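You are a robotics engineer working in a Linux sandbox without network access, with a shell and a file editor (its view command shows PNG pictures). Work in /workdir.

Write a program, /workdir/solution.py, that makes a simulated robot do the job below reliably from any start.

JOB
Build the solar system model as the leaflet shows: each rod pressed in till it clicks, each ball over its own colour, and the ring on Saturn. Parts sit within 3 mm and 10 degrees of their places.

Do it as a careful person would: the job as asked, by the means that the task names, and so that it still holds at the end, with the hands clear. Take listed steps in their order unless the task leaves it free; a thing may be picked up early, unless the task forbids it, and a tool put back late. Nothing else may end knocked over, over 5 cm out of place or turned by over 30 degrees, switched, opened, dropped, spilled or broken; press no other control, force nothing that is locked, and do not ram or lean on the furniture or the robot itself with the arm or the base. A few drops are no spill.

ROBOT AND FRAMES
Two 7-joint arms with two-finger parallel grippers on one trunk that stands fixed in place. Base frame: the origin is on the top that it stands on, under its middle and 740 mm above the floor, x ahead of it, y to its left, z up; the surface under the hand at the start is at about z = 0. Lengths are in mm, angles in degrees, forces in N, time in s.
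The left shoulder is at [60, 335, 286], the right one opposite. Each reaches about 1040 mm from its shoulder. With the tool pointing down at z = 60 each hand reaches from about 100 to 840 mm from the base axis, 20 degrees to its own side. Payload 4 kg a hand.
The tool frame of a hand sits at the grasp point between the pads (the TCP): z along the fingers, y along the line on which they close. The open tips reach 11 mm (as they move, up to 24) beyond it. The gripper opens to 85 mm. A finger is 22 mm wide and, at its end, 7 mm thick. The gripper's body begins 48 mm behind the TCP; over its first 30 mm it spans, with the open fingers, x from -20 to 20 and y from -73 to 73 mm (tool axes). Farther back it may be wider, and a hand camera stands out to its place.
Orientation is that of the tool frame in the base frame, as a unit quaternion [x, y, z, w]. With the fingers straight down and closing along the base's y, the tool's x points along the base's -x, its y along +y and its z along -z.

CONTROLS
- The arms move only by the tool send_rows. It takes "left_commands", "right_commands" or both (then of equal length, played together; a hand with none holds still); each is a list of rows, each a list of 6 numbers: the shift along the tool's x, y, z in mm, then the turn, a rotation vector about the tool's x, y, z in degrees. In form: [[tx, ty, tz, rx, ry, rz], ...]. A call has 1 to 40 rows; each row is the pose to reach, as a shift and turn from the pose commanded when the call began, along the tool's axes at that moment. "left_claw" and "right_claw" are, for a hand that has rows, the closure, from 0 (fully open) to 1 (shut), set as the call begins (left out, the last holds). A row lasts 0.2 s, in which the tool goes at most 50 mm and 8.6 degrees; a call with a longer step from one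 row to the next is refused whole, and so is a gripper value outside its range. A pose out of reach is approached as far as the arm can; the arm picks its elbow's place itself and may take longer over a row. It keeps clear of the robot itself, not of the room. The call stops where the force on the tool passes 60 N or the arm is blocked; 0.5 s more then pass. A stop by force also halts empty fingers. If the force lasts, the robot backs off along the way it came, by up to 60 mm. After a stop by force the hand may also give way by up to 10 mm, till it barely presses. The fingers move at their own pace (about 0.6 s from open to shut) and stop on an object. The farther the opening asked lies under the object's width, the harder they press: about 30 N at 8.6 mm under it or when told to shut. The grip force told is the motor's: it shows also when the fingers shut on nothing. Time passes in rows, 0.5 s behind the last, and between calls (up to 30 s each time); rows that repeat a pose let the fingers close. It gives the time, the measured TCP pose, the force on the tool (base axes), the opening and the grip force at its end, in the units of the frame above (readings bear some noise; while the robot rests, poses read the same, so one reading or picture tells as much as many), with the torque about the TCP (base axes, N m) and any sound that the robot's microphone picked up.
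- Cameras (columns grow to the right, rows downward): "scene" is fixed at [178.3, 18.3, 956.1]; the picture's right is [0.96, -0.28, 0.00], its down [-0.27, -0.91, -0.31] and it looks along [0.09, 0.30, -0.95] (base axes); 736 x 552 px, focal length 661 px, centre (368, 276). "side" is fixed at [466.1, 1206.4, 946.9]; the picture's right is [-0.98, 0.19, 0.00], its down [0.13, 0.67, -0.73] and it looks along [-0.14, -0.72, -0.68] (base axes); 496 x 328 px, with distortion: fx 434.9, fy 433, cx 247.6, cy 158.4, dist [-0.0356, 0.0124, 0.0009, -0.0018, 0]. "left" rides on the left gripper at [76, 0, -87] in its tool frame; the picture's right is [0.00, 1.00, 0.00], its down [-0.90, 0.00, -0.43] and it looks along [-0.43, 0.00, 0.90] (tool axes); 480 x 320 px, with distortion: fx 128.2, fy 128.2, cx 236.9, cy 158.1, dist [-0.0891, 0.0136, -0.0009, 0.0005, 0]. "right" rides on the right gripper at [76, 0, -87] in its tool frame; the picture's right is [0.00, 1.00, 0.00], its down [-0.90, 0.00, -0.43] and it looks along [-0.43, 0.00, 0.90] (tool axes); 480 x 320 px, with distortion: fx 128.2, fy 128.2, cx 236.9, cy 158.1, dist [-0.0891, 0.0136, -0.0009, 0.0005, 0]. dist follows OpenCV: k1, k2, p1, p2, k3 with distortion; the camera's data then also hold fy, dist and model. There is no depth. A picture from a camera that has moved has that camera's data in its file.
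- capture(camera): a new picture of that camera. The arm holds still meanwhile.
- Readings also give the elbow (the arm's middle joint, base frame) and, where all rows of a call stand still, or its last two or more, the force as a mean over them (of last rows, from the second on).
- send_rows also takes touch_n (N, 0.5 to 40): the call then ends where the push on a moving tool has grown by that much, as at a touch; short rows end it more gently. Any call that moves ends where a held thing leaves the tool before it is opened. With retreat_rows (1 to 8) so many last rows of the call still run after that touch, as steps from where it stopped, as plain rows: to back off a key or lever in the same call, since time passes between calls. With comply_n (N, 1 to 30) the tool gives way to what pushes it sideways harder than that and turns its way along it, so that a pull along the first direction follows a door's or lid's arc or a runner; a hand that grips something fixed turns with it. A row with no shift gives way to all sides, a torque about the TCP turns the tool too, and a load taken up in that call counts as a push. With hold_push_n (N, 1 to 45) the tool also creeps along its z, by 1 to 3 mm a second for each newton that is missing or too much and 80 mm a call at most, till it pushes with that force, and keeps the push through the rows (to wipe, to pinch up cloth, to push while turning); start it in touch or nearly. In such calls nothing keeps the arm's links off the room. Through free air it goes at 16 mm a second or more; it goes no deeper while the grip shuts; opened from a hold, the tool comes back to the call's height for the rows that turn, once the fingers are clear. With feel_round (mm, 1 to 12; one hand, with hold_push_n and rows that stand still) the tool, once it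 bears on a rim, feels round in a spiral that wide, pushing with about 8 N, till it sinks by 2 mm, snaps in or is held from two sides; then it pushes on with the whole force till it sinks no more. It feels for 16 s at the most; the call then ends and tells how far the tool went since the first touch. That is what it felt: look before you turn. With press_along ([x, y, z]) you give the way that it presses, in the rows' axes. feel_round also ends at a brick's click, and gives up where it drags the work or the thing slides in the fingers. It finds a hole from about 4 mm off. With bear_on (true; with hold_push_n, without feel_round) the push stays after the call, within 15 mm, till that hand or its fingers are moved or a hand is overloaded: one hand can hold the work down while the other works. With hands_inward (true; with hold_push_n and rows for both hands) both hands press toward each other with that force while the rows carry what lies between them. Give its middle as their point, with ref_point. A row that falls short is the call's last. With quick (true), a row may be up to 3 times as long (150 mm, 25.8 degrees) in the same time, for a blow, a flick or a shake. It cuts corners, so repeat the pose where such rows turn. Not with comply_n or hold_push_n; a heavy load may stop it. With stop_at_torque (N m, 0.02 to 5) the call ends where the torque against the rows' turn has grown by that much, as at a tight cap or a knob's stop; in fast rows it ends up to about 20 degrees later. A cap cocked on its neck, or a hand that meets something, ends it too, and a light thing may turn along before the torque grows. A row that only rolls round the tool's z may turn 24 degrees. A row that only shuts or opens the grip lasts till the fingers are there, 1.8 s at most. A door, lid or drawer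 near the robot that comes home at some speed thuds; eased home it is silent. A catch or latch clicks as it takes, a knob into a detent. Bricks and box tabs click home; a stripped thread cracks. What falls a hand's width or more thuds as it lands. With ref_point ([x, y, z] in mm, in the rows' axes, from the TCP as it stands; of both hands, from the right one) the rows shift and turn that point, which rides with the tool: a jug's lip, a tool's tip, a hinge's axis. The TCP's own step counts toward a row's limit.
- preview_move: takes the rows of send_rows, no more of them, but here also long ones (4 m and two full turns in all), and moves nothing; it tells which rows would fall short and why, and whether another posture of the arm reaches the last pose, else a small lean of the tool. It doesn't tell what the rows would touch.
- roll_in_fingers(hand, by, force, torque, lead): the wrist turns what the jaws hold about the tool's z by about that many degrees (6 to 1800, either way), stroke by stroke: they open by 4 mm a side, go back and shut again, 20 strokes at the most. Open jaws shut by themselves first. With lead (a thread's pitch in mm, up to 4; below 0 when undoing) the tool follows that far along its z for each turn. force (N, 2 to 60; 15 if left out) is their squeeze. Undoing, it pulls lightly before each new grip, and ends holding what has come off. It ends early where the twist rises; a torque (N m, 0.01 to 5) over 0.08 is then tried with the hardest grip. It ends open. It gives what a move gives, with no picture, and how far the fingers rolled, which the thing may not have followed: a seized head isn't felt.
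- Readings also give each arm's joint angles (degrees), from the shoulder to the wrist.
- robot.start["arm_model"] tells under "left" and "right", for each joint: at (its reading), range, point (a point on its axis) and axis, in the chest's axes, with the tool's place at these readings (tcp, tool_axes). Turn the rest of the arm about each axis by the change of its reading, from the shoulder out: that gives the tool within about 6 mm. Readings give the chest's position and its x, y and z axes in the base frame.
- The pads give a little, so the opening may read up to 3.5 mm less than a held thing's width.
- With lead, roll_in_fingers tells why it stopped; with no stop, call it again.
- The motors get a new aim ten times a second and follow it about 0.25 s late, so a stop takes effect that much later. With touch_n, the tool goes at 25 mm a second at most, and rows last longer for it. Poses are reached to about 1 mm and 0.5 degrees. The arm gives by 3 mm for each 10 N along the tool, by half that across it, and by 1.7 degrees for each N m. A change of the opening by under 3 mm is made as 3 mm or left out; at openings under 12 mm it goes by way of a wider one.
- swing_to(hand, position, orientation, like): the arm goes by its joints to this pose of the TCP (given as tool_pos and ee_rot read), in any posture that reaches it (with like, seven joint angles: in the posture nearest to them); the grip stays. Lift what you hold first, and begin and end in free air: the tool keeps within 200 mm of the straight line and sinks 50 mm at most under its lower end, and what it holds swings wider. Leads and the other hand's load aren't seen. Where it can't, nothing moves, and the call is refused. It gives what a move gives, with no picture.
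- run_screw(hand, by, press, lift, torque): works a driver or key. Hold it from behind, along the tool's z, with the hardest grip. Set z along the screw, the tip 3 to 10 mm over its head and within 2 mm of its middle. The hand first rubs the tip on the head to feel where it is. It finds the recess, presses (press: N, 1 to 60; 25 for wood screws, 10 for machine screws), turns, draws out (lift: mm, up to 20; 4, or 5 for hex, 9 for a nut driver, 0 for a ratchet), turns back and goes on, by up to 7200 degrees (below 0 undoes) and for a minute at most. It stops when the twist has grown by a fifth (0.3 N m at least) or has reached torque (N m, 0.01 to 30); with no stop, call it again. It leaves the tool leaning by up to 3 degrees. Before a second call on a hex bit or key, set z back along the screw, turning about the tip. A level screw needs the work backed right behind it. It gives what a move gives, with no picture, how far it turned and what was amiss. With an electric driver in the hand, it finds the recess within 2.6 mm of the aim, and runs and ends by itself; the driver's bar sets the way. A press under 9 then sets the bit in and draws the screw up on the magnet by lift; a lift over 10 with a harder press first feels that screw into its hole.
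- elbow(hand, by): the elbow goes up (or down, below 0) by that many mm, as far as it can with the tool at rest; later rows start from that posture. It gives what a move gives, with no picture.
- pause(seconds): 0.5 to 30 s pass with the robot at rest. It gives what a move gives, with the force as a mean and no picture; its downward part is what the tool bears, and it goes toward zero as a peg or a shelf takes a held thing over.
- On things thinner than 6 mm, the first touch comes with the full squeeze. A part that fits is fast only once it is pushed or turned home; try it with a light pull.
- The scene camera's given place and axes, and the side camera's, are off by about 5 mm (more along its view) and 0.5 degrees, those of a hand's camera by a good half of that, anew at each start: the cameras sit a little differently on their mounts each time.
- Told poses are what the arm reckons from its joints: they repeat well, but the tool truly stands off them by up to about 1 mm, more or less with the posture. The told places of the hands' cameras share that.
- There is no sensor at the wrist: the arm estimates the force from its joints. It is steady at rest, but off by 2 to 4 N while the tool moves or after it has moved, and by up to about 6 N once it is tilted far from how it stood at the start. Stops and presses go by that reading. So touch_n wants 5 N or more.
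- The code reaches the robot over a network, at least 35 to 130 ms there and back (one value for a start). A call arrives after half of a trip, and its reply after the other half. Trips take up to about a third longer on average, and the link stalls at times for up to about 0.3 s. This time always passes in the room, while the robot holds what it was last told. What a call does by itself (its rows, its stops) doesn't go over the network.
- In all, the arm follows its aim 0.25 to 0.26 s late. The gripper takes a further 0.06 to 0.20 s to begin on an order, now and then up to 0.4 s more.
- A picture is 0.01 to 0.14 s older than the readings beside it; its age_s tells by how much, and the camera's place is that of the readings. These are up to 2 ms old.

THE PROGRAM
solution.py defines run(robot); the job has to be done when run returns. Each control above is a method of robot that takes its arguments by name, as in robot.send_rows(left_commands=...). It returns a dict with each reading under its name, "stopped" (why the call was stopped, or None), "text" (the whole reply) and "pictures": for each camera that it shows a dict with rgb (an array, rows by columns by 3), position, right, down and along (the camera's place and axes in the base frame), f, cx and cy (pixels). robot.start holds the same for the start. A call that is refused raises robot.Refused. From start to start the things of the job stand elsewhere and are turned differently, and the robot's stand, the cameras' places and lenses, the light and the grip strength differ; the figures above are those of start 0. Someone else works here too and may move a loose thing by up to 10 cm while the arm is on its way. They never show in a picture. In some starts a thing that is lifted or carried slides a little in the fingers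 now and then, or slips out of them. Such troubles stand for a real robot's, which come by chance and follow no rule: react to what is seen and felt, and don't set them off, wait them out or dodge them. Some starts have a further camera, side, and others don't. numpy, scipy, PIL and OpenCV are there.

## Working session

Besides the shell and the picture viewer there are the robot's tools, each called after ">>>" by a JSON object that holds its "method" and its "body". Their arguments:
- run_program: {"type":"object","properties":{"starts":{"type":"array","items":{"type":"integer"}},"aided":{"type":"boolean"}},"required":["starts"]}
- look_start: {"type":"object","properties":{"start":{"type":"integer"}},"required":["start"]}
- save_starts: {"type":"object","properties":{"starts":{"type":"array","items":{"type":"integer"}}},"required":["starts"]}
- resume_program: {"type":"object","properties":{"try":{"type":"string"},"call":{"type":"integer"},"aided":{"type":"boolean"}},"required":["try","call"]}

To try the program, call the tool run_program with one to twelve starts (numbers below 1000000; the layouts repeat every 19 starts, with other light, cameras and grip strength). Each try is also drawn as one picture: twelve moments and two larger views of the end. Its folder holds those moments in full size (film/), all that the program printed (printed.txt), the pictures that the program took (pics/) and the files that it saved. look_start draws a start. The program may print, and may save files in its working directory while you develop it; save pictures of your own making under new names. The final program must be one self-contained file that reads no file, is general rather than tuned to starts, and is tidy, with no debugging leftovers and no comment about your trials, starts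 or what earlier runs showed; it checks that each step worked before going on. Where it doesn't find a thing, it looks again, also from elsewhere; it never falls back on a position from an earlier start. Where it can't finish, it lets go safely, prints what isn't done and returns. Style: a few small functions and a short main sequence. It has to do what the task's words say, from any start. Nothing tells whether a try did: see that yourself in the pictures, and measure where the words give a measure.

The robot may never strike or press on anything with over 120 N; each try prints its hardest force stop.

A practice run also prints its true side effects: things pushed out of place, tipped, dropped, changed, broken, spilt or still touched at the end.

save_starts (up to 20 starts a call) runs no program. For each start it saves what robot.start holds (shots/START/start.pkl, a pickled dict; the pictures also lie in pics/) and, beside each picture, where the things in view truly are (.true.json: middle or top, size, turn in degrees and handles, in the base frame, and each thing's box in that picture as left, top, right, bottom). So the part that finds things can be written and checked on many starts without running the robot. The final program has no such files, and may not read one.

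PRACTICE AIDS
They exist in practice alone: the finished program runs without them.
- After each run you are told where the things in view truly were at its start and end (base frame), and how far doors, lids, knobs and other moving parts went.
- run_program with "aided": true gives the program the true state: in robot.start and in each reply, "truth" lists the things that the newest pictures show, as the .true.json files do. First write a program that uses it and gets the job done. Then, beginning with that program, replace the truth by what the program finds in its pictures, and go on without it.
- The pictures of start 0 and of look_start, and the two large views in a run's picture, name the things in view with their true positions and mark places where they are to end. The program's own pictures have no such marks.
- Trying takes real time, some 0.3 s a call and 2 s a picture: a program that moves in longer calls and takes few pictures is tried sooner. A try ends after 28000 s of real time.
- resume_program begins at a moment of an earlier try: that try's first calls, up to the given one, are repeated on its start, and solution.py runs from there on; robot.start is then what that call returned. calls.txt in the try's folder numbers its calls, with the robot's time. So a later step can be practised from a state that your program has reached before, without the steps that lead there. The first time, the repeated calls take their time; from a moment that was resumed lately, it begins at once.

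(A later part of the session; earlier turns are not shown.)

```bash
cd /workdir; cat dev/log.py dev/x_slip.py dev/x_t6.py dev/lib.py dev/resume.py dev/x_res.py dev/x_t5.py dev/ed.py; ls runs/037_start234 runs/037_start234/pics | head -20
```

```text
# ======================= development logging (not part of the final program)
import pickle, time, traceback, functools
np.set_printoptions(precision=1, suppress=True, linewidth=200)
DEV = dict(t=0, truth=None, n=0, views=[], bench=None, part=None, calls=0, score=0, stage=None)
_out = open('trace.txt', 'w')
def say(*a): print(f"[{DEV['calls']} {DEV['t']:.0f}]", *a, flush=True, file=_out)
_print = print
def print(*a, **k):
    _print(*a, **k)
    if 'file' not in k: say('PRINT', *a)
def true_of(part, near=None):
    T = DEV['truth'] or []
    key = 'planet ring' if part.name == 'ring' else {'white': 'short rod', 'grey': 'medium rod', 'black': 'long rod'}[part.name.split()[0]] if isinstance(part, Rod) else part.name
    c = [t for t in T if t['name'] == key]
    near = part.pos if near is None else near
    if not c or near is None: return None
    t = min(c, key=lambda t: np.linalg.norm(np.array(t['centre']) - near))
    return (np.array(t['centre']) - near, t['tilt']) if np.linalg.norm(np.array(t['centre']) - near) < 40 or not isinstance(part, Rod) else None
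def record(cam, h=None):
    b = DEV['bench']
    DEV['views'].append(dict(call=DEV['calls'], hand=cam, pos=h and h.pos, R=h and h.axes, opening=h and h.opening, mount=(h.mount if h else b.scene_mount).copy(), pic=DEV['pic'], truth=DEV['truth'],
        part=DEV['part'] and DEV['part'].name, stage=DEV.get('stage'), disc=b.disc, rack=b.rack, tray=b.tray, stand=b.stand, hold=h and h.load and (h.load.middle, h.load.tilt), parts={p.name: (p.pos, p.axis, p.done) for p in b.parts}, mounts={k: x.mount.copy() for k, x in b.hands.items()}, scene_mount=b.scene_mount.copy(), nests=[r.nest for r in b.rods], leaflet=b.leaflet))
class Spy:
    def __init__(s, robot): s.r = robot; s.start = robot.start; s.Refused = robot.Refused
    def __getattr__(s, name):
        def call(**kw):
            if DEV['calls'] >= DEV.get('cap', 1500): raise RuntimeError('call cap')
            r = getattr(s.r, name)(**kw); DEV['calls'] += 1
            DEV['t'] = r.get('t', DEV['t'])
            if name == 'elbow': say('   ELBOW', kw, r[kw['hand'] + '_joint angles'])
            if name == 'capture':
                DEV['truth'] = r.get('truth'); DEV['pic'] = {k: v for k, v in r['pictures'][kw['camera']].items() if k != 'rgb'}; DEV['pic']['jpg'] = cv2.imencode('.jpg', np.array(r['pictures'][kw['camera']]['rgb']), [cv2.IMWRITE_JPEG_QUALITY, 98, cv2.IMWRITE_JPEG_SAMPLING_FACTOR, cv2.IMWRITE_JPEG_SAMPLING_FACTOR_444])[1]
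                if kw['camera'] == 'scene': record('scene')
            extra = [l for l in r['text'].split('\n') if l and not l.startswith(('left_', 'right_', 'chest', 't:', 'left joints', 'right joints', 'truth', 'stops so far')) and 'force on the tool changed' not in l]
            if extra and name != 'capture': say('   !', ' | '.join(e[:160] for e in extra))
            return r
        return call
def wrap(owner, name, after, before=None):
    f = owner[name] if isinstance(owner, dict) else getattr(owner, name)
    def g(*a, **k):
        if before: before(*a, **k)
        r = f(*a, **k); after(r, *a, **k); return r
    owner.__setitem__(name, g) if isinstance(owner, dict) else setattr(owner, name, g)
G = globals()
nop = lambda *a, **k: None
wrap(Hand, 'look', lambda v, h: record(h.side, h))
wrap(Bench, '__init__', lambda r, b, *a: DEV.update(bench=b))
def stage(name): return lambda *a, **k: DEV.update(stage=name)
wrap(G, 'calibrate', lambda r, *a: say('calib', np.round(r[0], 2).tolist(), r[1], f'{r[2]:.2f}', len(a[0])))
wrap(G, 'spot', lambda r, b, v, p, *a, **k: (DEV.update(score=r), DEV['stage'] == 'search' and say(f'   search {r:.2f}', p.pos, p.axis.round(2).tolist(), true_of(p))))
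wrap(G, 'fit_part', lambda r, v, p, *a: say(f'   fit {len(v)}v score {DEV["score"]:.2f} sup {r:.2f}', p.pos, '' if p.upright else p.axis.round(2).tolist(), 'moved', p.pos - DEV['rough'], 'true', true_of(p)), lambda v, p, *a: DEV.update(rough=p.pos.copy()))
wrap(G, 'fit_disc', lambda r, v, rough, *a, **k: DEV.get('stage') in ('carry', 'install') and say('   disc', None if r is None else (r[:4] - rough[:4]).round(1)))
wrap(G, 'get_ready', lambda r, b: say('ready', b.scene_mount[:3], b.leaflet, {p.name[:3]: true_of(p) and true_of(p)[0][:2].round().tolist() for p in b.parts[8:]}))
wrap(G, 'install', nop, lambda b, p: (DEV.update(part=p, stage='install'), say('==', p.name)))
wrap(G, 'spot_hole', lambda r, v, p: say(f'   hole {len(v)}v dark {r[1]:.2f} tilt {np.degrees(np.arccos(-r[0][2])):.0f}', (-r[0]).round(2).tolist(), 'believed', p.axis.round(2).tolist(), 'true', true_of(p)))
wrap(G, 'plan_turn', lambda r, *a: say('   turn', *(['None'] if r is None else (r[0].side, r[1], r[2].round()))))
wrap(G, 'make_room', lambda r, *a: say('   ROOM', r))
wrap(G, 'nudge', lambda r, *a: say('   nudged'), lambda b, p: (say('   NUDGE', p.pos, p.axis), DEV.update(stage='nudge')))
wrap(G, 'put_down', lambda r, b, h: say('   put', h.pose, DEV['part'].pos, DEV['part'].axis.round(2).tolist()))
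for _n in ('examine', 'measure', 'search', 'confirm', 'let_go', 'put_down'): wrap(G, _n, nop, stage(_n))
wrap(G, 'take', lambda r, b, h, *a: say('   took', h.side, h.pose, 'open', h.opening, 'hold', h.load.middle, f'{h.load.tilt:.1f}'), stage('take'))
wrap(G, 'carry', lambda r, *a: say('   seat', r), stage('carry'))
def _push(r, h, shift, *a, **k):
    if DEV.get('stage') == 'lower' and 'touch_n' in k and (h.stopped or k.get('step') != 4):
        d = h.pos - DEV['seat'][:3]; DEV['hops'].append(f"({d[0]:.1f},{d[1]:.1f}){d[2]:.1f}{'' if h.stopped else 'n'}")
    if DEV.get('stage') == 'press': DEV['hops'].append(f"{h.pos[2] - DEV['seat'][2]:.1f}/{h.force[2]:.0f}")
wrap(Hand, 'push', _push)
wrap(G, 'lower_in', nop, lambda h, p, s, *a: DEV.update(stage='lower', hops=[], seat=s))
_li = lower_in
def lower_in(*a):
    try: return _li(*a)
    finally: say('   hops', *DEV['hops']); DEV['stage'] = 'after'
_ph = press_home
def press_home(b, h, rod):
    DEV.update(stage='press', hops=[], seat=b.goal(rod) + (rod.foot + tip(0)) * UP)
    try: return _ph(b, h, rod)
    finally: say('   press', h.pose[3:], *DEV['hops']); DEV['stage'] = 'after'
wrap(G, 'review', lambda r, b: say('review', [p.name for p in b.parts if not p.done]), lambda b: DEV.update(stage='review'))
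wrap(G, 'likeness', lambda r, v, p, c: DEV['stage'] == 'review' and say('   like', p.name, f'{r.max():.2f}'))
wrap(Hand, 'route', lambda r, h, g, s, ra: len(r) > 2 and say("   via" + " REFUSED" * ra, h.side, *r))
wrap(Hand, 'travel', nop, lambda h, g, *a, **k: h.load and say('   LOADED SWING', h.side, h.pose, g))
_run = run
def run(robot):
    t0 = time.time()
    try: _run(Spy(robot))
    except RuntimeError as e: print(e)
    except Exception: print(traceback.format_exc()[-900:])
    finally:
        pickle.dump(DEV['views'], open('log.pkl', 'wb')); print('end', f'{time.time() - t0:.0f} s real, cpu {time.process_time():.0f}')

RNG = {}
_carry = carry
def carry(bench, hand, part):
    rng = RNG.setdefault('r', np.random.default_rng(int(abs(bench.robot.start['left_tool_pos'][0]) * 10) + SEED))
    if RNG.setdefault(part.name, 0) == 0 and WANT(part) and rng.random() < CHANCE:
        goal, sp = plan_seat(bench, hand) + (part.entry + 40) * RISE, bench.crowd(np.zeros(3))
        cost, road = cheapest(hand.skim(road, goal, sp) for road in roads(hand.pose, goal))
        n = rng.integers(1, len(road) - 5)
        for k, poses in enumerate([*np.array_split(road[:n], 1 + n // 28), road[n:n + 5]]):
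            extra = {}
            if k > n // 28: hand.load, extra = None, {f'{hand.side}_claw': max(0.0, 1 - open_for(part) / 85)}
            hand.send(np.c_[(poses[:, :3] - hand.pose[:3]) @ hand.frame, Rotation.from_matrix(hand.frame.T @ tool_axes(poses)).as_rotvec(degrees=True)], **extra)
            hand.pose, hand.frame = poses[-1], tool_axes(poses[-1])
        RNG[part.name] = 1
        say('DROP', part.name, road[n])
        raise Setback('practice drop')
    RNG[part.name] = 1
    return _carry(bench, hand, part)

SEED, CHANCE, WANT = 12, 0.2, lambda p: True
DEV['cap'] = 1500
import sys,pickle,json,glob,time,os
exec(''.join(open(f'/workdir/dev/{f}.py').read() for f in ('p1_kit','p2_see','p3_move','p4_job')))
np.set_printoptions(precision=1,suppress=True,linewidth=200)
def log(run): return pickle.load(open(glob.glob(f'/workdir/runs/{run:03d}_*/log.pkl')[0],'rb'))
def mk(l,blind=True):
    return View(l['pic'],l['mount'],l['pos']+corners(hand_boxes(l['opening'])[:5])@l['R'].T if blind else ())
def truth(l,name): return [t for t in l['truth'] or [] if t['name']==name]
def crop(l,centre,half=30,scale=7,pts=(),text=''):
    v=mk(l,False); c=np.int32(v.project(np.array(centre,float))); im=np.array(l['pic']['rgb'])[...,:3]
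    im=cv2.copyMakeBorder(im,300,300,300,300,cv2.BORDER_CONSTANT); x,y=np.clip(c,-200,600)+300
    im=cv2.resize(im[y-half:y+half,x-half:x+half],None,fx=scale,fy=scale,interpolation=cv2.INTER_CUBIC)
    for P,col in zip(pts,[(255,0,0),(0,255,0),(0,128,255)]):
        for u in (v.project(P)-c+half+.5)*scale: cv2.circle(im,tuple(np.int32(u).tolist()),1,col,-1)
    cv2.putText(im,text or str(l['call']),(3,14),0,.5,(255,0,255),1)
    return im
def sheet(ims,cols,path='/workdir/tmp/m1.png'):
    ims=list(ims); ims+=[np.zeros_like(ims[0])]*(-len(ims)%cols)
    cv2.imwrite(path,np.vstack([np.hstack(ims[i:i+cols]) for i in range(0,len(ims),cols)])[...,::-1])
def L(r):
    ls = pickle.load(open(f'/workdir/runs/{r}/log.pkl','rb'))
    for l in ls:
        if 'jpg' in l['pic']: l['pic']['rgb'] = cv2.imdecode(l['pic'].pop('jpg'), cv2.IMREAD_UNCHANGED)
    return ls
class R0: start=pickle.load(open('/workdir/shots/0/start.pkl','rb'))
def bench_at(l):
    b=Bench(R0); b.disc,b.rack,b.tray,b.stand=l['disc'],l['rack'],l['tray'],l['stand']
    b.leaflet=l.get('leaflet')
    for p in b.parts: p.pos,p.axis,p.done=l['parts'][p.name]
    return b,next((p for p in b.parts if p.name==l['part']),None)
def mk(l,blind=True):
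    return View(l['pic'],l['mount'],l['pos']+corners(hand_boxes(l['opening'])[:5])@l['R'].T if blind and l['hand']!='scene' else ())
def pic(run, name):
    p = json.load(open(f'/workdir/runs/{run}/pics/{name}.json')); p['rgb'] = cv2.imread(f'/workdir/runs/{run}/pics/{name}.png')[..., ::-1]
    return p
def names(run): return sorted((f.split('/')[-1][:-4] for f in glob.glob(f'/workdir/runs/{run}/pics/*.png')), key=lambda n: int(n.split('_')[0]))
def hview(b, run, n, opening=8):
    p = pic(run, n); side = n.split('_')[1]
    if side == 'scene': return View(p, b.scene_mount)
    cam = np.array([p['right'], p['down'], p['along']]); T = np.array([[0, 1, 0], [-.9, 0, -.43], [-.43, 0, .9]]); T = T / np.linalg.norm(T, axis=1)[:, None]
    R = cam.T @ T; pos = np.array(p['position']) - R @ CAMERA
    v = View(p, b.hands[side].mount, pos + corners(hand_boxes(opening)[:5]) @ R.T); v.tool = pos, R
    return v
def rebuilt(run):
    f = f'/workdir/tmp/{run}.pkl'; ns = names(run)[4:]; b = Bench(R0); sc = [n for n in ns if 'scene' in n]
    if not os.path.exists(f):
        b.set_disc(disc_in(hview(b, run, sc[0])))
        for side in b.hands:
            vs = [hview(b, run, n, 85) for n in ns[2:12] if side in n]; ds = [fit_disc(v, spot_disc(v, around(b.disc, 130))) for v in vs]
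            b.hands[side].mount, d, _ = calibrate(*zip(*[(v, d) for v, d in zip(vs, ds) if d is not None])); b.set_disc(d)
        view = hview(b, run, sc[2]); seen = disc_in(view); on_top = view.eye + (seen[:3] - view.eye) * (DISC_TOP - view.eye[2]) / (seen[2] - view.eye[2])
        b.scene_mount[:3] += view.axes @ (b.disc[:3] - on_top); view = hview(b, run, sc[3]); b.leaflet = spot_leaflet(view); find_parts(b, view)
        pickle.dump((b.disc, b.rack, b.tray, b.stand, b.leaflet, b.scene_mount, [h.mount for h in b.hands.values()], [p.pos for p in b.parts]), open(f, 'wb'))
    b.disc, b.rack, b.tray, b.stand, b.leaflet, b.scene_mount, ms, ps = pickle.load(open(f, 'rb'))
    for h, m in zip(b.hands.values(), ms): h.mount = m
    for p, x in zip(b.parts, ps): p.pos = x
    b.first_view = hview(b, run, sc[3]); b.first_view.hide(b.known())
    return b
def installed(b, parts):
    for p in parts:
        if isinstance(p, Rod): p.nest = np.r_[p.pos[:2], RACK_TOP]
        p.pos, p.done, p.strayed = b.goal(p), True, True
def after(run, n, k): ns = names(run); return ns[ns.index(n) + 1:][:k]
# usage: resume.py RUN CALL [names of parts to do, in order] -> dev/x_res.py
import sys, base64
exec(open('/workdir/dev/lib.py').read())
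run, call, order = sys.argv[1], int(sys.argv[2]), sys.argv[3:]
ls = [l for l in L(run) if l['call'] <= call]
for r, c in zip(order[::2], order[1::2]): ls += [l for l in L(r) if l['call'] <= int(c)]
last = ls[-1]
first = [l for l in ls if l['hand'] == 'scene' and l['part'] is None][-1]
after = next(l for l in ls if l['part'])
mounts = last.get('mounts') or {h: next((l['mount'] for l in ls[::-1] if l['hand'] == h), np.zeros(6)) for h in ('left', 'right')}
def pp(v): return (v[0], v[1], v[2]) if len(v) == 3 else (v[0], UP, v[1])
pic = dict(first['pic']); png = base64.b64encode(cv2.imencode('.png', np.array(pic.pop('rgb')))[1]).decode()
def lit(x):
    if isinstance(x, np.ndarray): return f'np.array({x.tolist()})'
    if isinstance(x, dict): return '{' + ', '.join(f'{k!r}: {lit(v)}' for k, v in x.items()) + '}'
    if isinstance(x, (tuple, list)): return '[' + ', '.join(map(lit, x)) + ']'
    return repr(x.item() if isinstance(x, np.generic) else x)
S = dict(nests=last["nests"], leaflet=last["leaflet"], disc=last['disc'], rack=last['rack'], tray=last['tray'], stand=last['stand'], scene_mount=first['mount'], mounts=mounts, pic=pic,
         parts={k: pp(v) for k, v in last['parts'].items()}, first={k: pp(v) for k, v in after['parts'].items()})
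open('/workdir/dev/x_res.py', 'w').write(f'''
S = {lit(S)}
PNG = {png!r}
def restore(robot):
    import base64
    b = Bench(robot)
    b.disc, b.rack, b.tray, b.stand, b.scene_mount = (S[k] for k in ('disc', 'rack', 'tray', 'stand', 'scene_mount'))
    for k, h in b.hands.items(): h.mount = S['mounts'][k]
    b.first_view = View(dict(S['pic'], rgb=cv2.imdecode(np.frombuffer(base64.b64decode(PNG), np.uint8), cv2.IMREAD_UNCHANGED)), b.scene_mount)
    b.leaflet = spot_leaflet(b.first_view)
    for p in b.parts: p.pos, p.axis, p.done = S['first'][p.name]
    b.first_view.hide(b.known())
    for p in b.parts: p.pos, p.axis, p.done = S['parts'][p.name]
    for r, n in zip(b.rods, S["nests"]): r.nest = n
    
    return b
''')
print({k: (v[0] if v[0] is None else v[0].round().tolist(), v[2]) for k, v in S['parts'].items()})

S = {'nests': [np.array([374.71825406947977, 549.5710678118655, 24.0]), np.array([410.07359312880715, 584.9264068711929, 24.0]), np.array([445.4289321881345, 620.2817459305202, 24.0]), np.array([417.1446609406726, 507.1446609406726, 24.0]), np.array([452.5, 542.5, 24.0]), np.array([487.8553390593274, 577.8553390593273, 24.0]), np.array([459.5710678118655, 464.71825406947977, 24.0]), np.array([494.92640687119285, 500.07359312880715, 24.0]), np.array([530.2817459305202, 535.4289321881345, 24.0])], 'disc': np.array([339.984001769339, 333.0184039808841, 24.0, 239.23073761792472]), 'rack': np.array([452.5, 542.5, 6.0, 315.0]), 'tray': np.array([105.0, 147.5, 12.0, 135.0]), 'stand': np.array([560.0, 435.0, 16.5]), 'scene_mount': np.array([1.6170532221084408, -5.5799305193245585, 1.8360150708630087, 0.0, 0.0, 0.0]), 'mounts': {'left': np.array([2.6021023271815795, -1.558062142545447, -0.6222752115695711, 0.1914243777656755, -0.0426757742384057, -0.12553784932677967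]), 'right': np.array([1.479076944059765, 1.3019064690715036, 1.4225599593544356, 0.01274752523778604, 0.06311226359803003, 0.23403388055447502])}, 'pic': {'position': [684.9, 469.3, 1291.3], 'right': [-0.3201, 0.9474, 0.0], 'down': [0.8999, 0.3041, -0.3126], 'along': [-0.2961, -0.1001, -0.9499], 'f': 758.3, 'cx': 368.0, 'cy': 276.0, 'age_s': 0.049}, 'parts': {'white rod of neptune': [np.array([276.11343008162373, 241.0154145061696, 38.0]), np.array([0.0, 0.0, 1.0]), True], 'white rod of uranus': [np.array([238.55612262649348, 356.00503776193875, 38.0]), np.array([0.0, 0.0, 1.0]), True], 'white rod of mars': [np.array([265.41362853931014, 304.0484292426452, 38.0]), np.array([0.0, 0.0, 1.0]), True], 'grey rod of earth': [np.array([405.6408069847661, 362.56808974746156, 49.0]), np.array([0.0, 0.0, 1.0]), True], 'grey rod of venus': [np.array([431.0, 444.0, 4.0]), np.array([-0.8883580541083732, 0.4591513538088221, 0.0]), False], 'grey rod of mercury': [np.array([304.8924737973423, 379.1983202279993, 49.0]), np.array([0.0, 0.0, 1.0]), True], 'black rod of saturn': [np.array([357.9220162411659, 427.32761687553466, 60.0]), np.array([0.0, 0.0, 1.0]), True], 'black rod of jupiter': [np.array([412.2720649280433, 282.83438336910785, 60.0]), np.array([0.0, 0.0, 1.0]), True], 'black rod of sun': [np.array([339.984001769339, 333.0184039808841, 60.0]), np.array([0.0, 0.0, 1.0]), True], 'neptune ball': [np.array([276.11343008162373, 241.0154145061696, 63.7]), np.array([0.0, 0.0, 1.0]), True], 'uranus ball': [np.array([238.55612262649348, 356.00503776193875, 64.0]), np.array([0.0, 0.0, 1.0]), True], 'mars ball': [np.array([265.41362853931014, 304.0484292426452, 64.4]), np.array([0.0, 0.0, 1.0]), True], 'earth ball': [np.array([405.6408069847661, 362.56808974746156, 86.0]), np.array([0.0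, 0.0, 1.0]), True], 'venus ball': [np.array([5.984235353712037, 180.69238815542514, 24.64911064067352]), np.array([0.0, 0.0, 1.0]), False], 'mercury ball': [np.array([304.8924737973423, 379.1983202279993, 86.6]), np.array([0.0, 0.0, 1.0]), True], 'saturn ball': [np.array([357.9220162411659, 427.32761687553466, 109.0]), np.array([0.0, 0.0, 1.0]), True], 'jupiter ball': [None, np.array([0.0, 0.0, 1.0]), False], 'sun ball': [np.array([219.01576464628795, 139.80761184457486, 38.324893162176366]), np.array([0.0, 0.0, 1.0]), False], 'ring': [np.array([560.0, 435.0, 16.5]), np.array([0.0, 0.0, 1.0]), False]}, 'first': {'white rod of neptune': [np.array([374.71825406947977, 549.5710678118655, 35.0]), np.array([0.0, 0.0, 1.0]), False], 'white rod of uranus': [np.array([410.07359312880715, 584.9264068711929, 35.0]), np.array([0.0, 0.0, 1.0]), False], 'white rod of mars': [np.array([445.4289321881345, 620.2817459305202, 35.0]), np.array([0.0, 0.0, 1.0]), False], 'grey rod of earth': [np.array([417.1446609406726, 507.1446609406726, 46.0]), np.array([0.0, 0.0, 1.0]), False], 'grey rod of venus': [np.array([452.5, 542.5, 46.0]), np.array([0.0, 0.0, 1.0]), False], 'grey rod of mercury': [np.array([487.8553390593274, 577.8553390593273, 46.0]), np.array([0.0, 0.0, 1.0]), False], 'black rod of saturn': [np.array([459.5710678118655, 464.71825406947977, 57.0]), np.array([0.0, 0.0, 1.0]), False], 'black rod of jupiter': [np.array([494.92640687119285, 500.07359312880715, 57.0]), np.array([0.0, 0.0, 1.0]), False], 'black rod of sun': [np.array([530.2817459305202, 535.4289321881345, 57.0]), np.array([0.0, 0.0, 1.0]), False], 'neptune ball': [np.array([46.395923599143465, 207.60407640085657, 27.370426148939398]), np.array([0.0, 0.0, 1.0]), False], 'uranus ball': [np.array([158.91168824543144, 199.91168824543144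, 27.905973720586864]), np.array([0.0, 0.0, 1.0]), False], 'mars ball': [np.array([97.3076118445749, 240.51576464628795, 23.532562594670797]), np.array([0.0, 0.0, 1.0]), False], 'earth ball': [np.array([165.10407640085654, 88.89592359914344, 25.74772708486752]), np.array([0.0, 0.0, 1.0]), False], 'venus ball': [np.array([5.984235353712037, 180.69238815542514, 24.64911064067352]), np.array([0.0, 0.0, 1.0]), False], 'mercury ball': [np.array([120.0, 116.0, 22.392304845413264]), np.array([0.0, 0.0, 1.0]), False], 'saturn ball': [np.array([55.588311754568565, 98.08831175456858, 28.97056274847714]), np.array([0.0, 0.0, 1.0]), False], 'jupiter ball': [np.array([117.1923881554251, 39.48423535371202, 34.20360331117452]), np.array([0.0, 0.0, 1.0]), False], 'sun ball': [np.array([219.01576464628795, 139.80761184457486, 38.324893162176366]), np.array([0.0, 0.0, 1.0]), False], 'ring': [np.array([560.0, 435.0, 16.5]), np.array([0.0, 0.0, 1.0]), False]}}
< truncated 920421 characters >2XL54dxmEcT+NwbBVxdX16+ODhtt79wRc+f769+2vf873rZauYc5vblH06Hr2M7XI+n+9OV6fDclznlpBtkoZeLneXuzvZgDXGYWmr3/7dz5gWkGy1SNxrpaaAjGTSkErGSqsdAkFlNWkYY6QpCNpKULW1VZiJd1JmJEGFEBKWkEgLSbinpkjQsksLRVbvAeWbiqQmSGVXXrENpKEVILVpsSSPBFtJoW2gkooyI0GhTSIPaBKJYknQexQky1B2ElSiLZCG0mY3Z0rbdds65zZntgmdM2lKaJNQ5jahNHNuTTI3pKRAiWxJoMxkztKdpN6jrXCae4095ly3mczMOTNzmffWy3p3ubu7vcvM+fa8rpe5zbRJLuu6tW8+ffbv/42/eV7P9pgJyF7GMrChTVtkRbI9Z+acRUJjmKqqZAsJ2Zm1B01pyrAkW5qZh+PRAiGcOcdhqURp5ry7/Z6PfegTH/ngu548ev+3faCXs2hRW1lQoZIGvdJSClhGSiIbKhkZL3AEf/FLn//9L/zhs+fPj6erZVmSOcZxGWPOLZ3CSBoj8Nbbz7/6F29cP3x8vLo+Ho5JPZzMcTic786HZWFnjzGWMdLKw1b5JjUdY0ArjCXETjKSbMtaloV2jLF42LWHpUrDphQkjNgJSSWZLdgC0p1m7pXKFkoi2ZKQhiSgYifbkhYPCWiR0DJGm7aySw5jsTVnt5k0adMCRU2E2tpKKg/EkNhJtKVUJQihHaiZtiWSSDosh2Hdo2MYKe2czUzbtFVbklokYJt7Mk2hsiTTLmMsY9AIySBaWUqLWmhrD5W0tEFJKG0qBCnQIlCSJiBb1r1hc08eRs2MkMUYlhhjKSzjcD6fn7759Ok33vqnP/9Pfu5nf+7g48Prm+vTVbPNuSXxOLy4vTscTtbwMtCQZJlMcjHrkxtdHy7f/p5HH/3O937Xd77vXU8eXB2HMqG209CCkpnMAm0y7ZFWxWPYTtqkIKmvSCCrYEtC9zory7aktjPTktDMtFSQIC2VLNkWgmrXNk2LjOWmW5K5Lcuwh2SQrWELpSkItLO7SzO3tLLUXWYKBdqkJSkghIRApU1ky27SRMP2kJRMxLquRk0qDPbYMlVJYA8btDNK5yy0tiVRsmssBwoGieFRSEtrG8icW6YEiMpDkocoTZFEdyBUKiiSLECVRGlnag2MQJY0aKFNCpIpaWzZnnNaThNQi4RosEVJQ5tKx0dffrr8H//0c5/50hvf98N/63j18O723NbSMhYvKixWMpO5LMfj6TiuTj4sx9NxtkbbZVV6d3t3ub3d1otfmXNu27qt67pdwFfX18tyuH3x/M0333jHO97x4NGTbWNLyLx7+eL25Yvj6XT94EFC4XA6Ho7HMXR++eKPv/Sld7zrXd/y+uvrZQPNua7r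djydrq5OmXPb1jm3w+G4HI/rum7rxizost6t67mJpCSCcTjo05//DJAZiWVZChKlpKUUaUgqKW1qjdKdda8qFYh7FUqDPKRS2pTO2KrYlVreAUmgkgCjFlmlKin32jTcU1sa2+VeiaRWzQS3AbVYSIIiqEqhTUvAiJZhS05qKzPJlISQaGkrLDETWqTuUlqsFlqkqsNDEvQeCGwXqJKZpPdom3tzW7eZZM6ZiK7rlqRFapqmJGkyZ2eSWdJGqK2ktEUD0hSSNEWCQkGgpmnLruu6ZTdn2m3dQrdt3t2dz5fL+e5uznk5X9bd+Sxpzmxzm+nzF3cf/tjHHjx6WJSW1mORx1gGkNmd7EqgdG5zCklD1hhjblPWsNNYSEMaoslMsSWEVLosi6VSEMUWEtCEud09e/O/+S//82989c+/93t/oOstbVOIZEksJm0iCalpKbtqV+IxkPEJDs9fvvlnf/blX/7lf/Ho0ePleBq7ZZFMZiVLgO3leBzL8atff+MLf/Slx+94x3I4Xl1fH45XQ0ZYmnOO5SBrDEsCLcsykxbbkmamXmnASKJYHsMIyhgu9yTGGJbG8OIxhkGWsISGhSS+SbZLoZktRUiA5uxuS5og2QNCJYtKQhZgCTGGqWxJtBka2iFA1ljGnHPxkJXZtGm3OWciqdCkKdqRxB5tx7BsIQjQkgS6jEUSkDQUELU07OHdGEMQobEctpnMmTbJTDRGk8w5E9AyBhJFFJCRBAx5OSzQpkKArKZIiHsSLSDuJQX6ymwrkSIVJGVmV6p7DNsy4hVZEpQOe7HHGMvxCHr29NnL5y9+5h/99M/81E8fx/Hm6uYwlsXDw5nb5XxOpuSxHL/6F19/73vflyLRdgi225tTD9y+9x2nH/yrH/3wB77lnU+uHz28Zq6dE2rkZbSRbGvOmUykzMw5JeacfgXJslBLk9Bvso2GJEB2QUCRZAmR1lB2tTRn2rRJO8awrGEhIVlJwFBL5d4257qeLZ9Ox1YCjzGslhZZtCBbbdPObW2KEJJo0yYhDWU3O43aSkaihWoMyU3J1DCSPUoyZxKlFbaStKQRkrDNPXsMy6iZaQvIprS0EaRlJxnsUbHLnLItJdnmBgVaLMu2ZENV0SK+SYg2QoClFgQkrTWQLJWCLLWFNm2xx5yrJGtgtaCmHQiRFrRrIlF2Soeuv+U3fv9r/9s//s3XP/Q97//gd714cZfMuW1GY9jG9nIYc13Xbb26eTCOx3E6Ho8nzNzmnGnq9u7Fy7vbW7ceRtq2ba5rst3d3V4/eHg63Wzr+enbb825PX7yjoePXrs9r4LL3e3L529r+OrqeoxFtiyPcTwek/mVf/flP//yn37kuz724OGjpklmJu3V1fVyOJzPd3e3t8fT8er6OuFyWdfLRU3bdT1v65q5AZJs6Xd+73eQxa6SKLZQW5q0IA2PLVOIMuzZ2KKSaAtqiwQIZKeRTAtNJghJICg7fVOTUlrbQhKy55z0HtAWoXumNKmwVLpLC6Q1opVHZuVSKKXsRJMUCZVqx84evJKkLQKJtokkiqS2QMWuRWjOIF4pVAhhGyhVQaICSmdCoZ2Z2Wboum67pDTANndpA2k6E7VNOufMzJylUImmRZmzrRGD3Uwz5xiD/1+Z8//tCf5+bc8Ls46/n+fzXWuvfc6ZHzDDIbRYCoH+MLW0pTREjZqYeOdFL6qX/k1eeWOiJt60iXc2VdQ21gqlDNpQ7A/RiIhIC2FmmDl777W+n8/zuPaZ6Os1Vyqp0txXk3TNubKy7/Oy7/ucl8vlfLmsfb9c9jn3y/ncdF6tlfLei/uPfOzHPvWZTz+cLyuRZKQxJJdHkqG1kqastcYY9qigAnRl0QwZ5G2opMmKx2iChPAYm0dZskmRkGgli8679//u3/mbTzY+86lPvPLslc4JyFBBkbBIQaW0IMmLSrKNT3D4znf+29f/6Bvf+d/fffLs2bYdD8fjWkvW8GixhJA8tsPN6fS973//y1956/nHfvx0+/Rwe7K1jXEYh8O2zcT22IY9JGRZrhC6KkiiJJWQhAS1B6VgSwZsYQ8ZioWtsR02e7NW6kdCsnVF1C50ZQlEk1IhoJA26UpAloE0be1hOY2Ebb0EFdrG5k0Gy00lS8hIaopka6USSVe65kKkldQrBKi1nQRJluU2QNukY9hWA6JXFIlWsI0haVxJtq5sJ11XWUmTjm1LMtdMCkhCsjyGaLuW7LENtWNstpuuFRlbhba2e0WNfCWnSdNCKexzIRANsgHBWklWka0ryxayQIDlZG1jPLk9Nb1c9nffefeLv/XFf/qP/8nm7ZWnzw7bYRsja3VlbFuy1tz3/YKksV0u6+Z0exgjaxfz6Y2f3eTZYf/YG09+5bM/8+lPfOzJzZC65rJo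A7j4apgrKVlthJLs+wwLJGGNgnXlORdXJmu1tTfJaYfsYaClLcJCclNJHi5trlZb+siWx2bZEpY01opAYniEttn3mcbS4XBoKluSBQiQ3ZdsAW2TRVtKQLRp01BCyUpbkG0spGa1SL4C2kKF7FHatM3KsiWzkqaWeVRJBaHhIVzRVlJaKA2V7DZpafX/2W1aKEJpSpu2KUhqu22bkCxEEzGSoA8ERIG2CJBQKbaRiiy1FaTJXEgeY63lEjrGAJVKUCTxSG0lrQTYxpayOLw9n/3z3/zaW998++c//7dub189X/b9vDfzsHkMefiwDWDfd43teHOz3dx4O27Hw1rrcpnJOoyxP+yX8/3+8DDssW0ta86V/XJ5mGvd3j67vT29+87b7/7o7adPXnnl9Tfkba6VrHm+v7+7u729PdycJLfB2g7HbYzz/d1//+af3pxOP/XTP3s5n4vmnGvN483N4XBMe7mcs9bN6XRzOt3f3T88PIiKZuVyeTjfP0hda222vvL1rw5ZsgQtqMSW7bUWBXSVltLGEhJCMq1NQkE2JVRyu1QkAWkQVLZpCySSJRWapN3GgAKCJNCCMRS5LUIqVSgtcpNwVVpA6IpSSllr6QPWWgEkaCka4pFaQFIpaZARTbgqFEihLRKqcYIAK43SgmxJNIVhgYpaJPKogrUy51zJvFpzrXQtmtUmEUpXrtZsKsiaSQS9ylpJU1kIkqZVkdeMjGyVllLa1bXPtW1b0lyt0M619rnvlznXXOnDw+Xh4b5zXfbz3PfLZU8651xXyfkyb1959Sc++Uk0Lvu+jQ1pbJvHKM2qh5NIwm6VLtDwFgpI9hgSV0aAhw/bttbqKsNpjCosI6DDFmrrcaUUwXy4++Wf++m//JlP3Lif/NRPMc/J8hg0tCAEMqVN0sK2HRk3sIG+8Sf/+Td+/Td+8ic/eTgePbbj8UaPXJoiGJbH2I43h+Ppz7//g9//g7de//CH95Vnr71+uDoeC4dtuzlcHe0hy5ZtWSBhaLmq7TRCrWxTMFB5JKXdxrDNlbBl6yXsMextDPFojKGXoJYpaQqybLW8VJIiJMRK14rtJC2CUEuWi2SGDVia+9y2MeyxDYo9EEMqBQrDLh227LVWVgpzrZVUGlIhaQuoDSCQsTdaCURmoLKuEgSoFZaEhoek4SvZumoraJlrqlqJh9dacy5kSmhBrS0PkfpqWK3Q2A5tWiRAaSRstZUMWBKEJk1SdJWrPlqJPYRKm6aRDFgCPCRZMo3Qtm0C0fPdw5d+70u/9Zv/6o+/8cevPXv9dLiRaLoNZy1Uiq3zftkvZ9vA8Xjzgx98/80PvXo66tCHA/d/7fN/5cc/8sonPvbm8zdeM0l2o7QSHzAaYyBaJGjTJgGSrLljFYSG3StoK6mQFai0SSDMQLwkWW14JIGQROn/k1LSsXn4AAhpGKlh2OmyrOH5aLUZ0rZthaaSx7AtJCBpy7BLRZNVaKuSppQWaPMSrI5t1KS0yVoUydsYsqGUpBKyml6ttTQMpWmx1BYRsCS8jdFH8jA0vUpTPXJpCy2i0HSMTWpaFUkrAUSTAhVthgaShyW1BZrykoRoARlQixACbBfsIbTmTNMGyRIyrURSJMttEbSyoa2ugCZtJSFWxfH1P/wfL/7Fb//J25cnn/2lv3p393C57GQeb8awgGHLarqvdXNz8nbw4eBt2w7Hy2W/nM/DJmRe7u/vSMfYkNZKMpP97sWL7Xg8nU5t333nhy/ef//Dbzz/0BsfuayVueZ+2S/nNefN7el0+2Tta3WNbbOH6cP9+1/72luf++XPP3nybN/3tQIpOhyON6fTWvP+/j7Jzem0jfHw8HA+n0ktVub5/i5zrrVnLX3tj76m4YLapBZXtuSRtUKHRlYqxCNZINryyCiJrHKlCousCMkuASRahAvpMjIqIDWtkFDLVSmgCgiPDKggCkUibZVGFk3LTIxFJSWVWmQZ6AfAQ10VyLSkpdhG9CWQrZUI8aj0ERK6oikBKW2pUNsxXKmpQaZXMiW9Wi1CWVlz7WvONdvMGdJkpulqIVnpyly6omuuZNGWNistAVFBmxUoUtM0loVKi2hXZhrLcyUraaFXSR7Ol8tlbzlf9vv7F/OyrzUvV+dLy8PDQ1uJom9/988/9ytfePP58/PlPMagQpaEulbG2M5zHx6lRStXHWMg7NGCBBUaNtTjUa/C6hKyVJBlS0hgqcTbZhTawpqH7v/g7//q29//P5/9uZ+z1ExBW8lYXFXQJLK13cDtW//pyw8P5z/46luvvvbq8Xjcts0eku2BQJYB0W7jcLq9/e5f/ODLX/nqm8+fr3D79On9w/n26dPtcLVtY7N9c3NzOGzDw8OAAMkatmxR2nq4KVYBuamErKykDHtsHjZI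lnFZ9kBsYwzbXEnWsCUkDRskO2uFAraumkJtg0qzKmtmJRVKESpFCCQjhmVZUhshJNsCoe2wiQJJJHkIJCQBSpt0Zs250BVCaUNBhFJRQLaEhOWmTSTbSiqbNl0eQ8X2tg1LbbcxbGWVK9H0Kv0Aq5lJ0w/YkpCtamy2GDapx0YjUQRCDElWUl3RtJIszbVaZkKpSEpbiqAqGtZaK1yVSkKS5UfDxvt++dHb7/zXP/vmb3/x3/7Hf/97H3nj+fFw3LYDFW2yht2sZiHZnnPfL5cxaKaoe37jtdORhy/84s++9mT89Kd/4rWnp9ujh7zWSmMpqSVZGIGKx2gjLNF2rYWwNC97aNqCJYOstZIimxTLKK1lQB4VJJJRmyIs2aNXWZLmnEk0JLC8bQfbvYKC5ePhAN3natNqn3uSYW1j2KMw7FLbLRZISS3a2k6z1soKIKutUJs29IqsYslqk5TWqKjUj0RJC5EHpU1b26VrzrYWRUhtbAvZAySEuEqCaAvYbotEW0pII9uyLNq1ggDR9EoSXWsZeQyQfKWkV4CEigAjBLSgCvlKbonaMkRL2zRtAUsF2Q0CXZmkltIIBdoOVNJWUop8yysf/4f/7N98653Dkw99/PlHP77PpS4ph+EWCyxBWiofDt627XAcx0Pa83nvWsZWL+eHH737o9PNjbdN0r7vJg/395f9fHry9HS6ff/9d9/54Q9vbk4feuP5zZNnc85mXR7u7u/vDofj06evIKUL8NhON6f9fP/1r//h4XD8pc997u7ufr/sqGvFYxxPt9t2OJ/vX7z3/u3t7c3pZq2c7x8ul4c2ti7393Nemn3uU1/9+lsWCFBbS6WS7dFMBHVaQDZFICO0EsCohFJkCygkEZJokQVtGslyG9tN2iID1hVZkRpoIglJhVJ1jC1NU0FSCdtZKQ0deGW2uhoi7WqGRCluK1o8NhuVtE2KAfGoEhQkqtXQyiJAX8K2pLWWKLgiCWCohGUpybBBK6FFXK0ZUFf2uc+10gBzzs62SVca2jnX3HeKhNQ555oTseak9RVq2qGkyWqCDVVJCrRJa9GysgprLaSslHZ1Xq25z7WSy3l/eLjf57w8POz7Zd/X5nF/fz9XBPL44r/7nV/9tb/34efPkzSxhm02Z6V0bIcCUktThlbasg0fxjEU2jLGAI2hRzhZtkPUgtNuNqrHsC2aVrZKm2LTu/fe/tt/4ws/88m/9GTbPvr8I11LLbRCNtBEHi06HL78pd//wds/+pe/9a8/+9lfuL092d7GkPBww/FwDAGFgOXxrW/9z3feffHt737vjTc/srpeefX1m9vT/d39k6fPtu3gbdzcHDeP7aVxGLbaqqqwvA2P4aYth+OBVvYqTdKmlUSxh0SpbcHYBkXisA3bugIhSwxZKlhs26HBVlktkmhBkgGbfS0otbex5lwzGm6bRDIFyxbFwsO2BFQeplWRVWnIoi2SvLlIULp5YM255lxzLSFgbGNmrbnsTRJirdVWYhsDQUKVFBjbaMsHFHmoIA7btllr1dIYlkQru6uIlUnYs1a60qbQmTXGZmsMN4xhi2F1AR22rFJdWcI2oKZQ0EzGNtaKgHRmpip9CUltCnrkuaZEK1rZRg/nhxcvXvzF9773v7797f/wO7/71S+/9erTV5+/8XyMTVLbpJaSdThsmZdeJZUs7ful66JcfvHnf+p2XD798Tdff+JP/8RHX7k9jk1D3R/O0liNhy0SmtrSwMiyrCbykNystggQWStpmsRDKzGyvc+JhNyWFBCSVcketLRYSAJRWbREEnPOdHkMy4CGLSEokse2DSsrcyVZoH2/SLZ12IY1QCANpQGGTCmV1BYCJJlrtbVlDdG5VklXQEmxLa3MpEL2kNXWEjSlCcWHMTzm3IHDYZtzZq1kAS2+Gm5rCURdahtIQ6EtjDFWZnVlFRIsJIrHaLPPKfRSsZrSNjGqJHvYstdaRVBdBUgbPxoU6FoZ2zBuE4qQhqWSNReojW1QeTQ0Sm2jtiQLBForFrZChLOWxqHb69957/Yf/frv/uD+5hc+/9fvXtzT2PEVtVTwUKGrGh7j0LFpjG3bLufLWtmuhi/n84v33tvPl8PN8Xg6NcvW5eHhfL5D3o6nwzbu3v/Ri/fvnr7y7NXX3hzbce2XOc+Xy/nqcHN68uRpskrT3BxPx+3w4u79P/vT//L8+fMf+/jHzw8XYK71cLmcTk9uTqckD3d3a5/jsB2Px8v58nB/12ZY83Je+6WdUv8vVVVTjuyVNesAAAAASUVORK5CYII='
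def restore(robot):
    import base64
    b = Bench(robot)
    b.disc, b.rack, b.tray, b.stand, b.scene_mount = (S[k] for k in ('disc', 'rack', 'tray', 'stand', 'scene_mount'))
    for k, h in b.hands.items(): h.mount = S['mounts'][k]
    b.first_view = View(dict(S['pic'], rgb=cv2.imdecode(np.frombuffer(base64.b64decode(PNG), np.uint8), cv2.IMREAD_UNCHANGED)), b.scene_mount)
    b.leaflet = spot_leaflet(b.first_view)
    for p in b.parts: p.pos, p.axis, p.done = S['first'][p.name]
    b.first_view.hide(b.known())
    for p in b.parts: p.pos, p.axis, p.done = S['parts'][p.name]
    for r, n in zip(b.rods, S["nests"]): r.nest = n
    return b

def _run(robot):
    b = restore(robot)
    insist(b, "jupiter", install, b.balls[7])
    insist(b, "clearing", let_go)
    print('not done', [p.name for p in b.parts if not p.done])
def sub(f, a, b):
    s=open(f).read(); assert s.count(a)==1,(f,a,s.count(a)); open(f,'w').write(s.replace(a,b))
def between(f, a, b, new):
    s=open(f).read(); i=s.index(a); j=s.index(b,i); open(f,'w').write(s[:i]+new+s[j:])
P1,P2,P3,P4=('/workdir/dev/'+n for n in ('p1_kit.py','p2_see.py','p3_move.py','p4_job.py'))
runs/037_start234:
calls.txt
film
film.png
log.pkl
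pics
printed.txt
solution.py
trace.txt

runs/037_start234/pics:
000_left.json
000_left.png
000_right.json
000_right.png
000_scene.json
000_scene.png
000_side.json
000_side.png
005_scene.json
```

```bash
cd /workdir/runs; for r in 234 235; do echo "--- $r"; grep -n "DROP\|PRINT" 037_start$r/trace.txt | cut -c1-170 | head -40; done
```

```text
--- 234
15:[85 217] DROP white rod of uranus [279.6 523.1  91.9  82.8 -13.9]
16:[85 217] PRINT white rod of uranus: practice drop
33:[182 414] PRINT white rod of uranus: it did not click, so it is tried the other way up
42:[252 551] PRINT white rod of uranus: it is not where it was thought to be
47:[282 651] PRINT white rod of uranus: it is not where it was thought to be
51:[304 703] PRINT white rod of uranus: it is not where it was thought to be
56:[327 769] PRINT white rod of uranus: it is not where it was thought to be
117:[594 1222] PRINT white rod of uranus: it is not where it was thought to be
121:[620 1274] PRINT white rod of uranus: it is not where it was thought to be
125:[648 1332] PRINT white rod of uranus: it is not where it was thought to be
130:[673 1392] PRINT white rod of uranus: it is not where it was thought to be
134:[698 1446] PRINT white rod of uranus: it is not where it was thought to be
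138:[727 1510] PRINT white rod of uranus: it is not where it was thought to be
229:[985 2026] PRINT white rod of uranus: it is not where it was thought to be
234:[1012 2091] PRINT white rod of uranus: it is not where it was thought to be
239:[1037 2141] PRINT white rod of uranus: it is not where it was thought to be
244:[1064 2198] PRINT white rod of uranus: it is not where it was thought to be
249:[1092 2254] PRINT white rod of uranus: it is not where it was thought to be
254:[1118 2310] PRINT white rod of uranus: it is not where it was thought to be
259:[1146 2366] PRINT white rod of uranus: it is not where it was thought to be
263:[1174 2423] PRINT white rod of uranus: it is not where it was thought to be
268:[1200 2474] PRINT white rod of uranus: it is not where it was thought to be
273:[1227 2535] PRINT white rod of uranus: it is not where it was thought to be
278:[1254 2597] PRINT white rod of uranus: it is not where it was thought to be
284:[1282 2682] PRINT white rod of uranus: the fingers did not close on it
295:[1287 2689] PRINT Not done: white rod of uranus, uranus ball
296:[1287 2689] PRINT end 2490 s real, cpu 529
--- 235
15:[75 192] DROP white rod of uranus [397.4 584.7 103.9  79.6 -14. ]
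16:[75 192] PRINT white rod of uranus: practice drop
33:[177 400] PRINT white rod of uranus: it did not click, so it is tried the other way up
43:[247 539] PRINT white rod of uranus: it is not where it was thought to be
48:[276 611] PRINT white rod of uranus: it is not where it was thought to be
53:[303 680] PRINT white rod of uranus: it is not where it was thought to be
58:[331 740] PRINT white rod of uranus: it is not where it was thought to be
78:[423 894] DROP grey rod of venus [325.6 378.1 112.7  15.8  -7.1]
79:[423 894] PRINT grey rod of venus: practice drop
108:[574 1179] DROP black rod of saturn [422.5 461.7 127.6  19.8   0.1]
109:[574 1179] PRINT black rod of saturn: practice drop
115:[604 1254] PRINT black rod of saturn: the fingers did not close on it
127:[624 1331] PRINT black rod of saturn: it is not where it was thought to be
130:[627 1337] PRINT black rod of saturn: the left hand did not get there (out of reach)
133:[630 1341] PRINT black rod of saturn: the left hand did not get there (out of reach)
136:[633 1344] PRINT black rod of saturn: the left hand did not get there (out of reach)
139:[636 1347] PRINT black rod of saturn: the left hand did not get there (out of reach)
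142:[639 1350] PRINT black rod of saturn: the left hand did not get there (out of reach)
145:[642 1353] PRINT black rod of saturn: the left hand did not get there (out of reach)
148:[645 1357] PRINT black rod of saturn: the left hand did not get there (out of reach)
151:[648 1360] PRINT black rod of saturn: the left hand did not get there (out of reach)
154:[651 1363] PRINT black rod of saturn: the left hand did not get there (out of reach)
167:[708 1457] DROP black rod of sun [371.7 399.7 127.6  10.6  -0.1]
168:[708 1457] PRINT black rod of sun: practice drop
184:[794 1619] PRINT white rod of uranus: it is not where it was thought to be
189:[820 1680] PRINT white rod of uranus: it is not where it was thought to be
194:[845 1744] PRINT white rod of uranus: it is not where it was thought to be
199:[872 1801] PRINT white rod of uranus: it is not where it was thought to be
204:[893 1861] PRINT white rod of uranus: it is not where it was thought to be
210:[916 1925] PRINT white rod of uranus: it is not where it was thought to be
215:[924 1952] PRINT black rod of saturn: it is not where it was thought to be
222:[953 2066] PRINT black rod of saturn: it is not where it was thought to be
229:[984 2176] PRINT black rod of saturn: it is not where it was thought to be
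236:[1015 2285] PRINT black rod of saturn: it is not where it was thought to be
243:[1046 2392] PRINT black rod of saturn: it is not where it was thought to be
250:[1079 2517] PRINT black rod of saturn: it is not where it was thought to be
290:[1206 2800] DROP mercury ball [207.  258.6 117.8 102.   30. ]
291:[1206 2800] PRINT mercury ball: practice drop
304:[1294 2949] PRINT mercury ball: it does not go in
345:[1432 3236] PRINT white rod of uranus: it is not where it was thought to be
```

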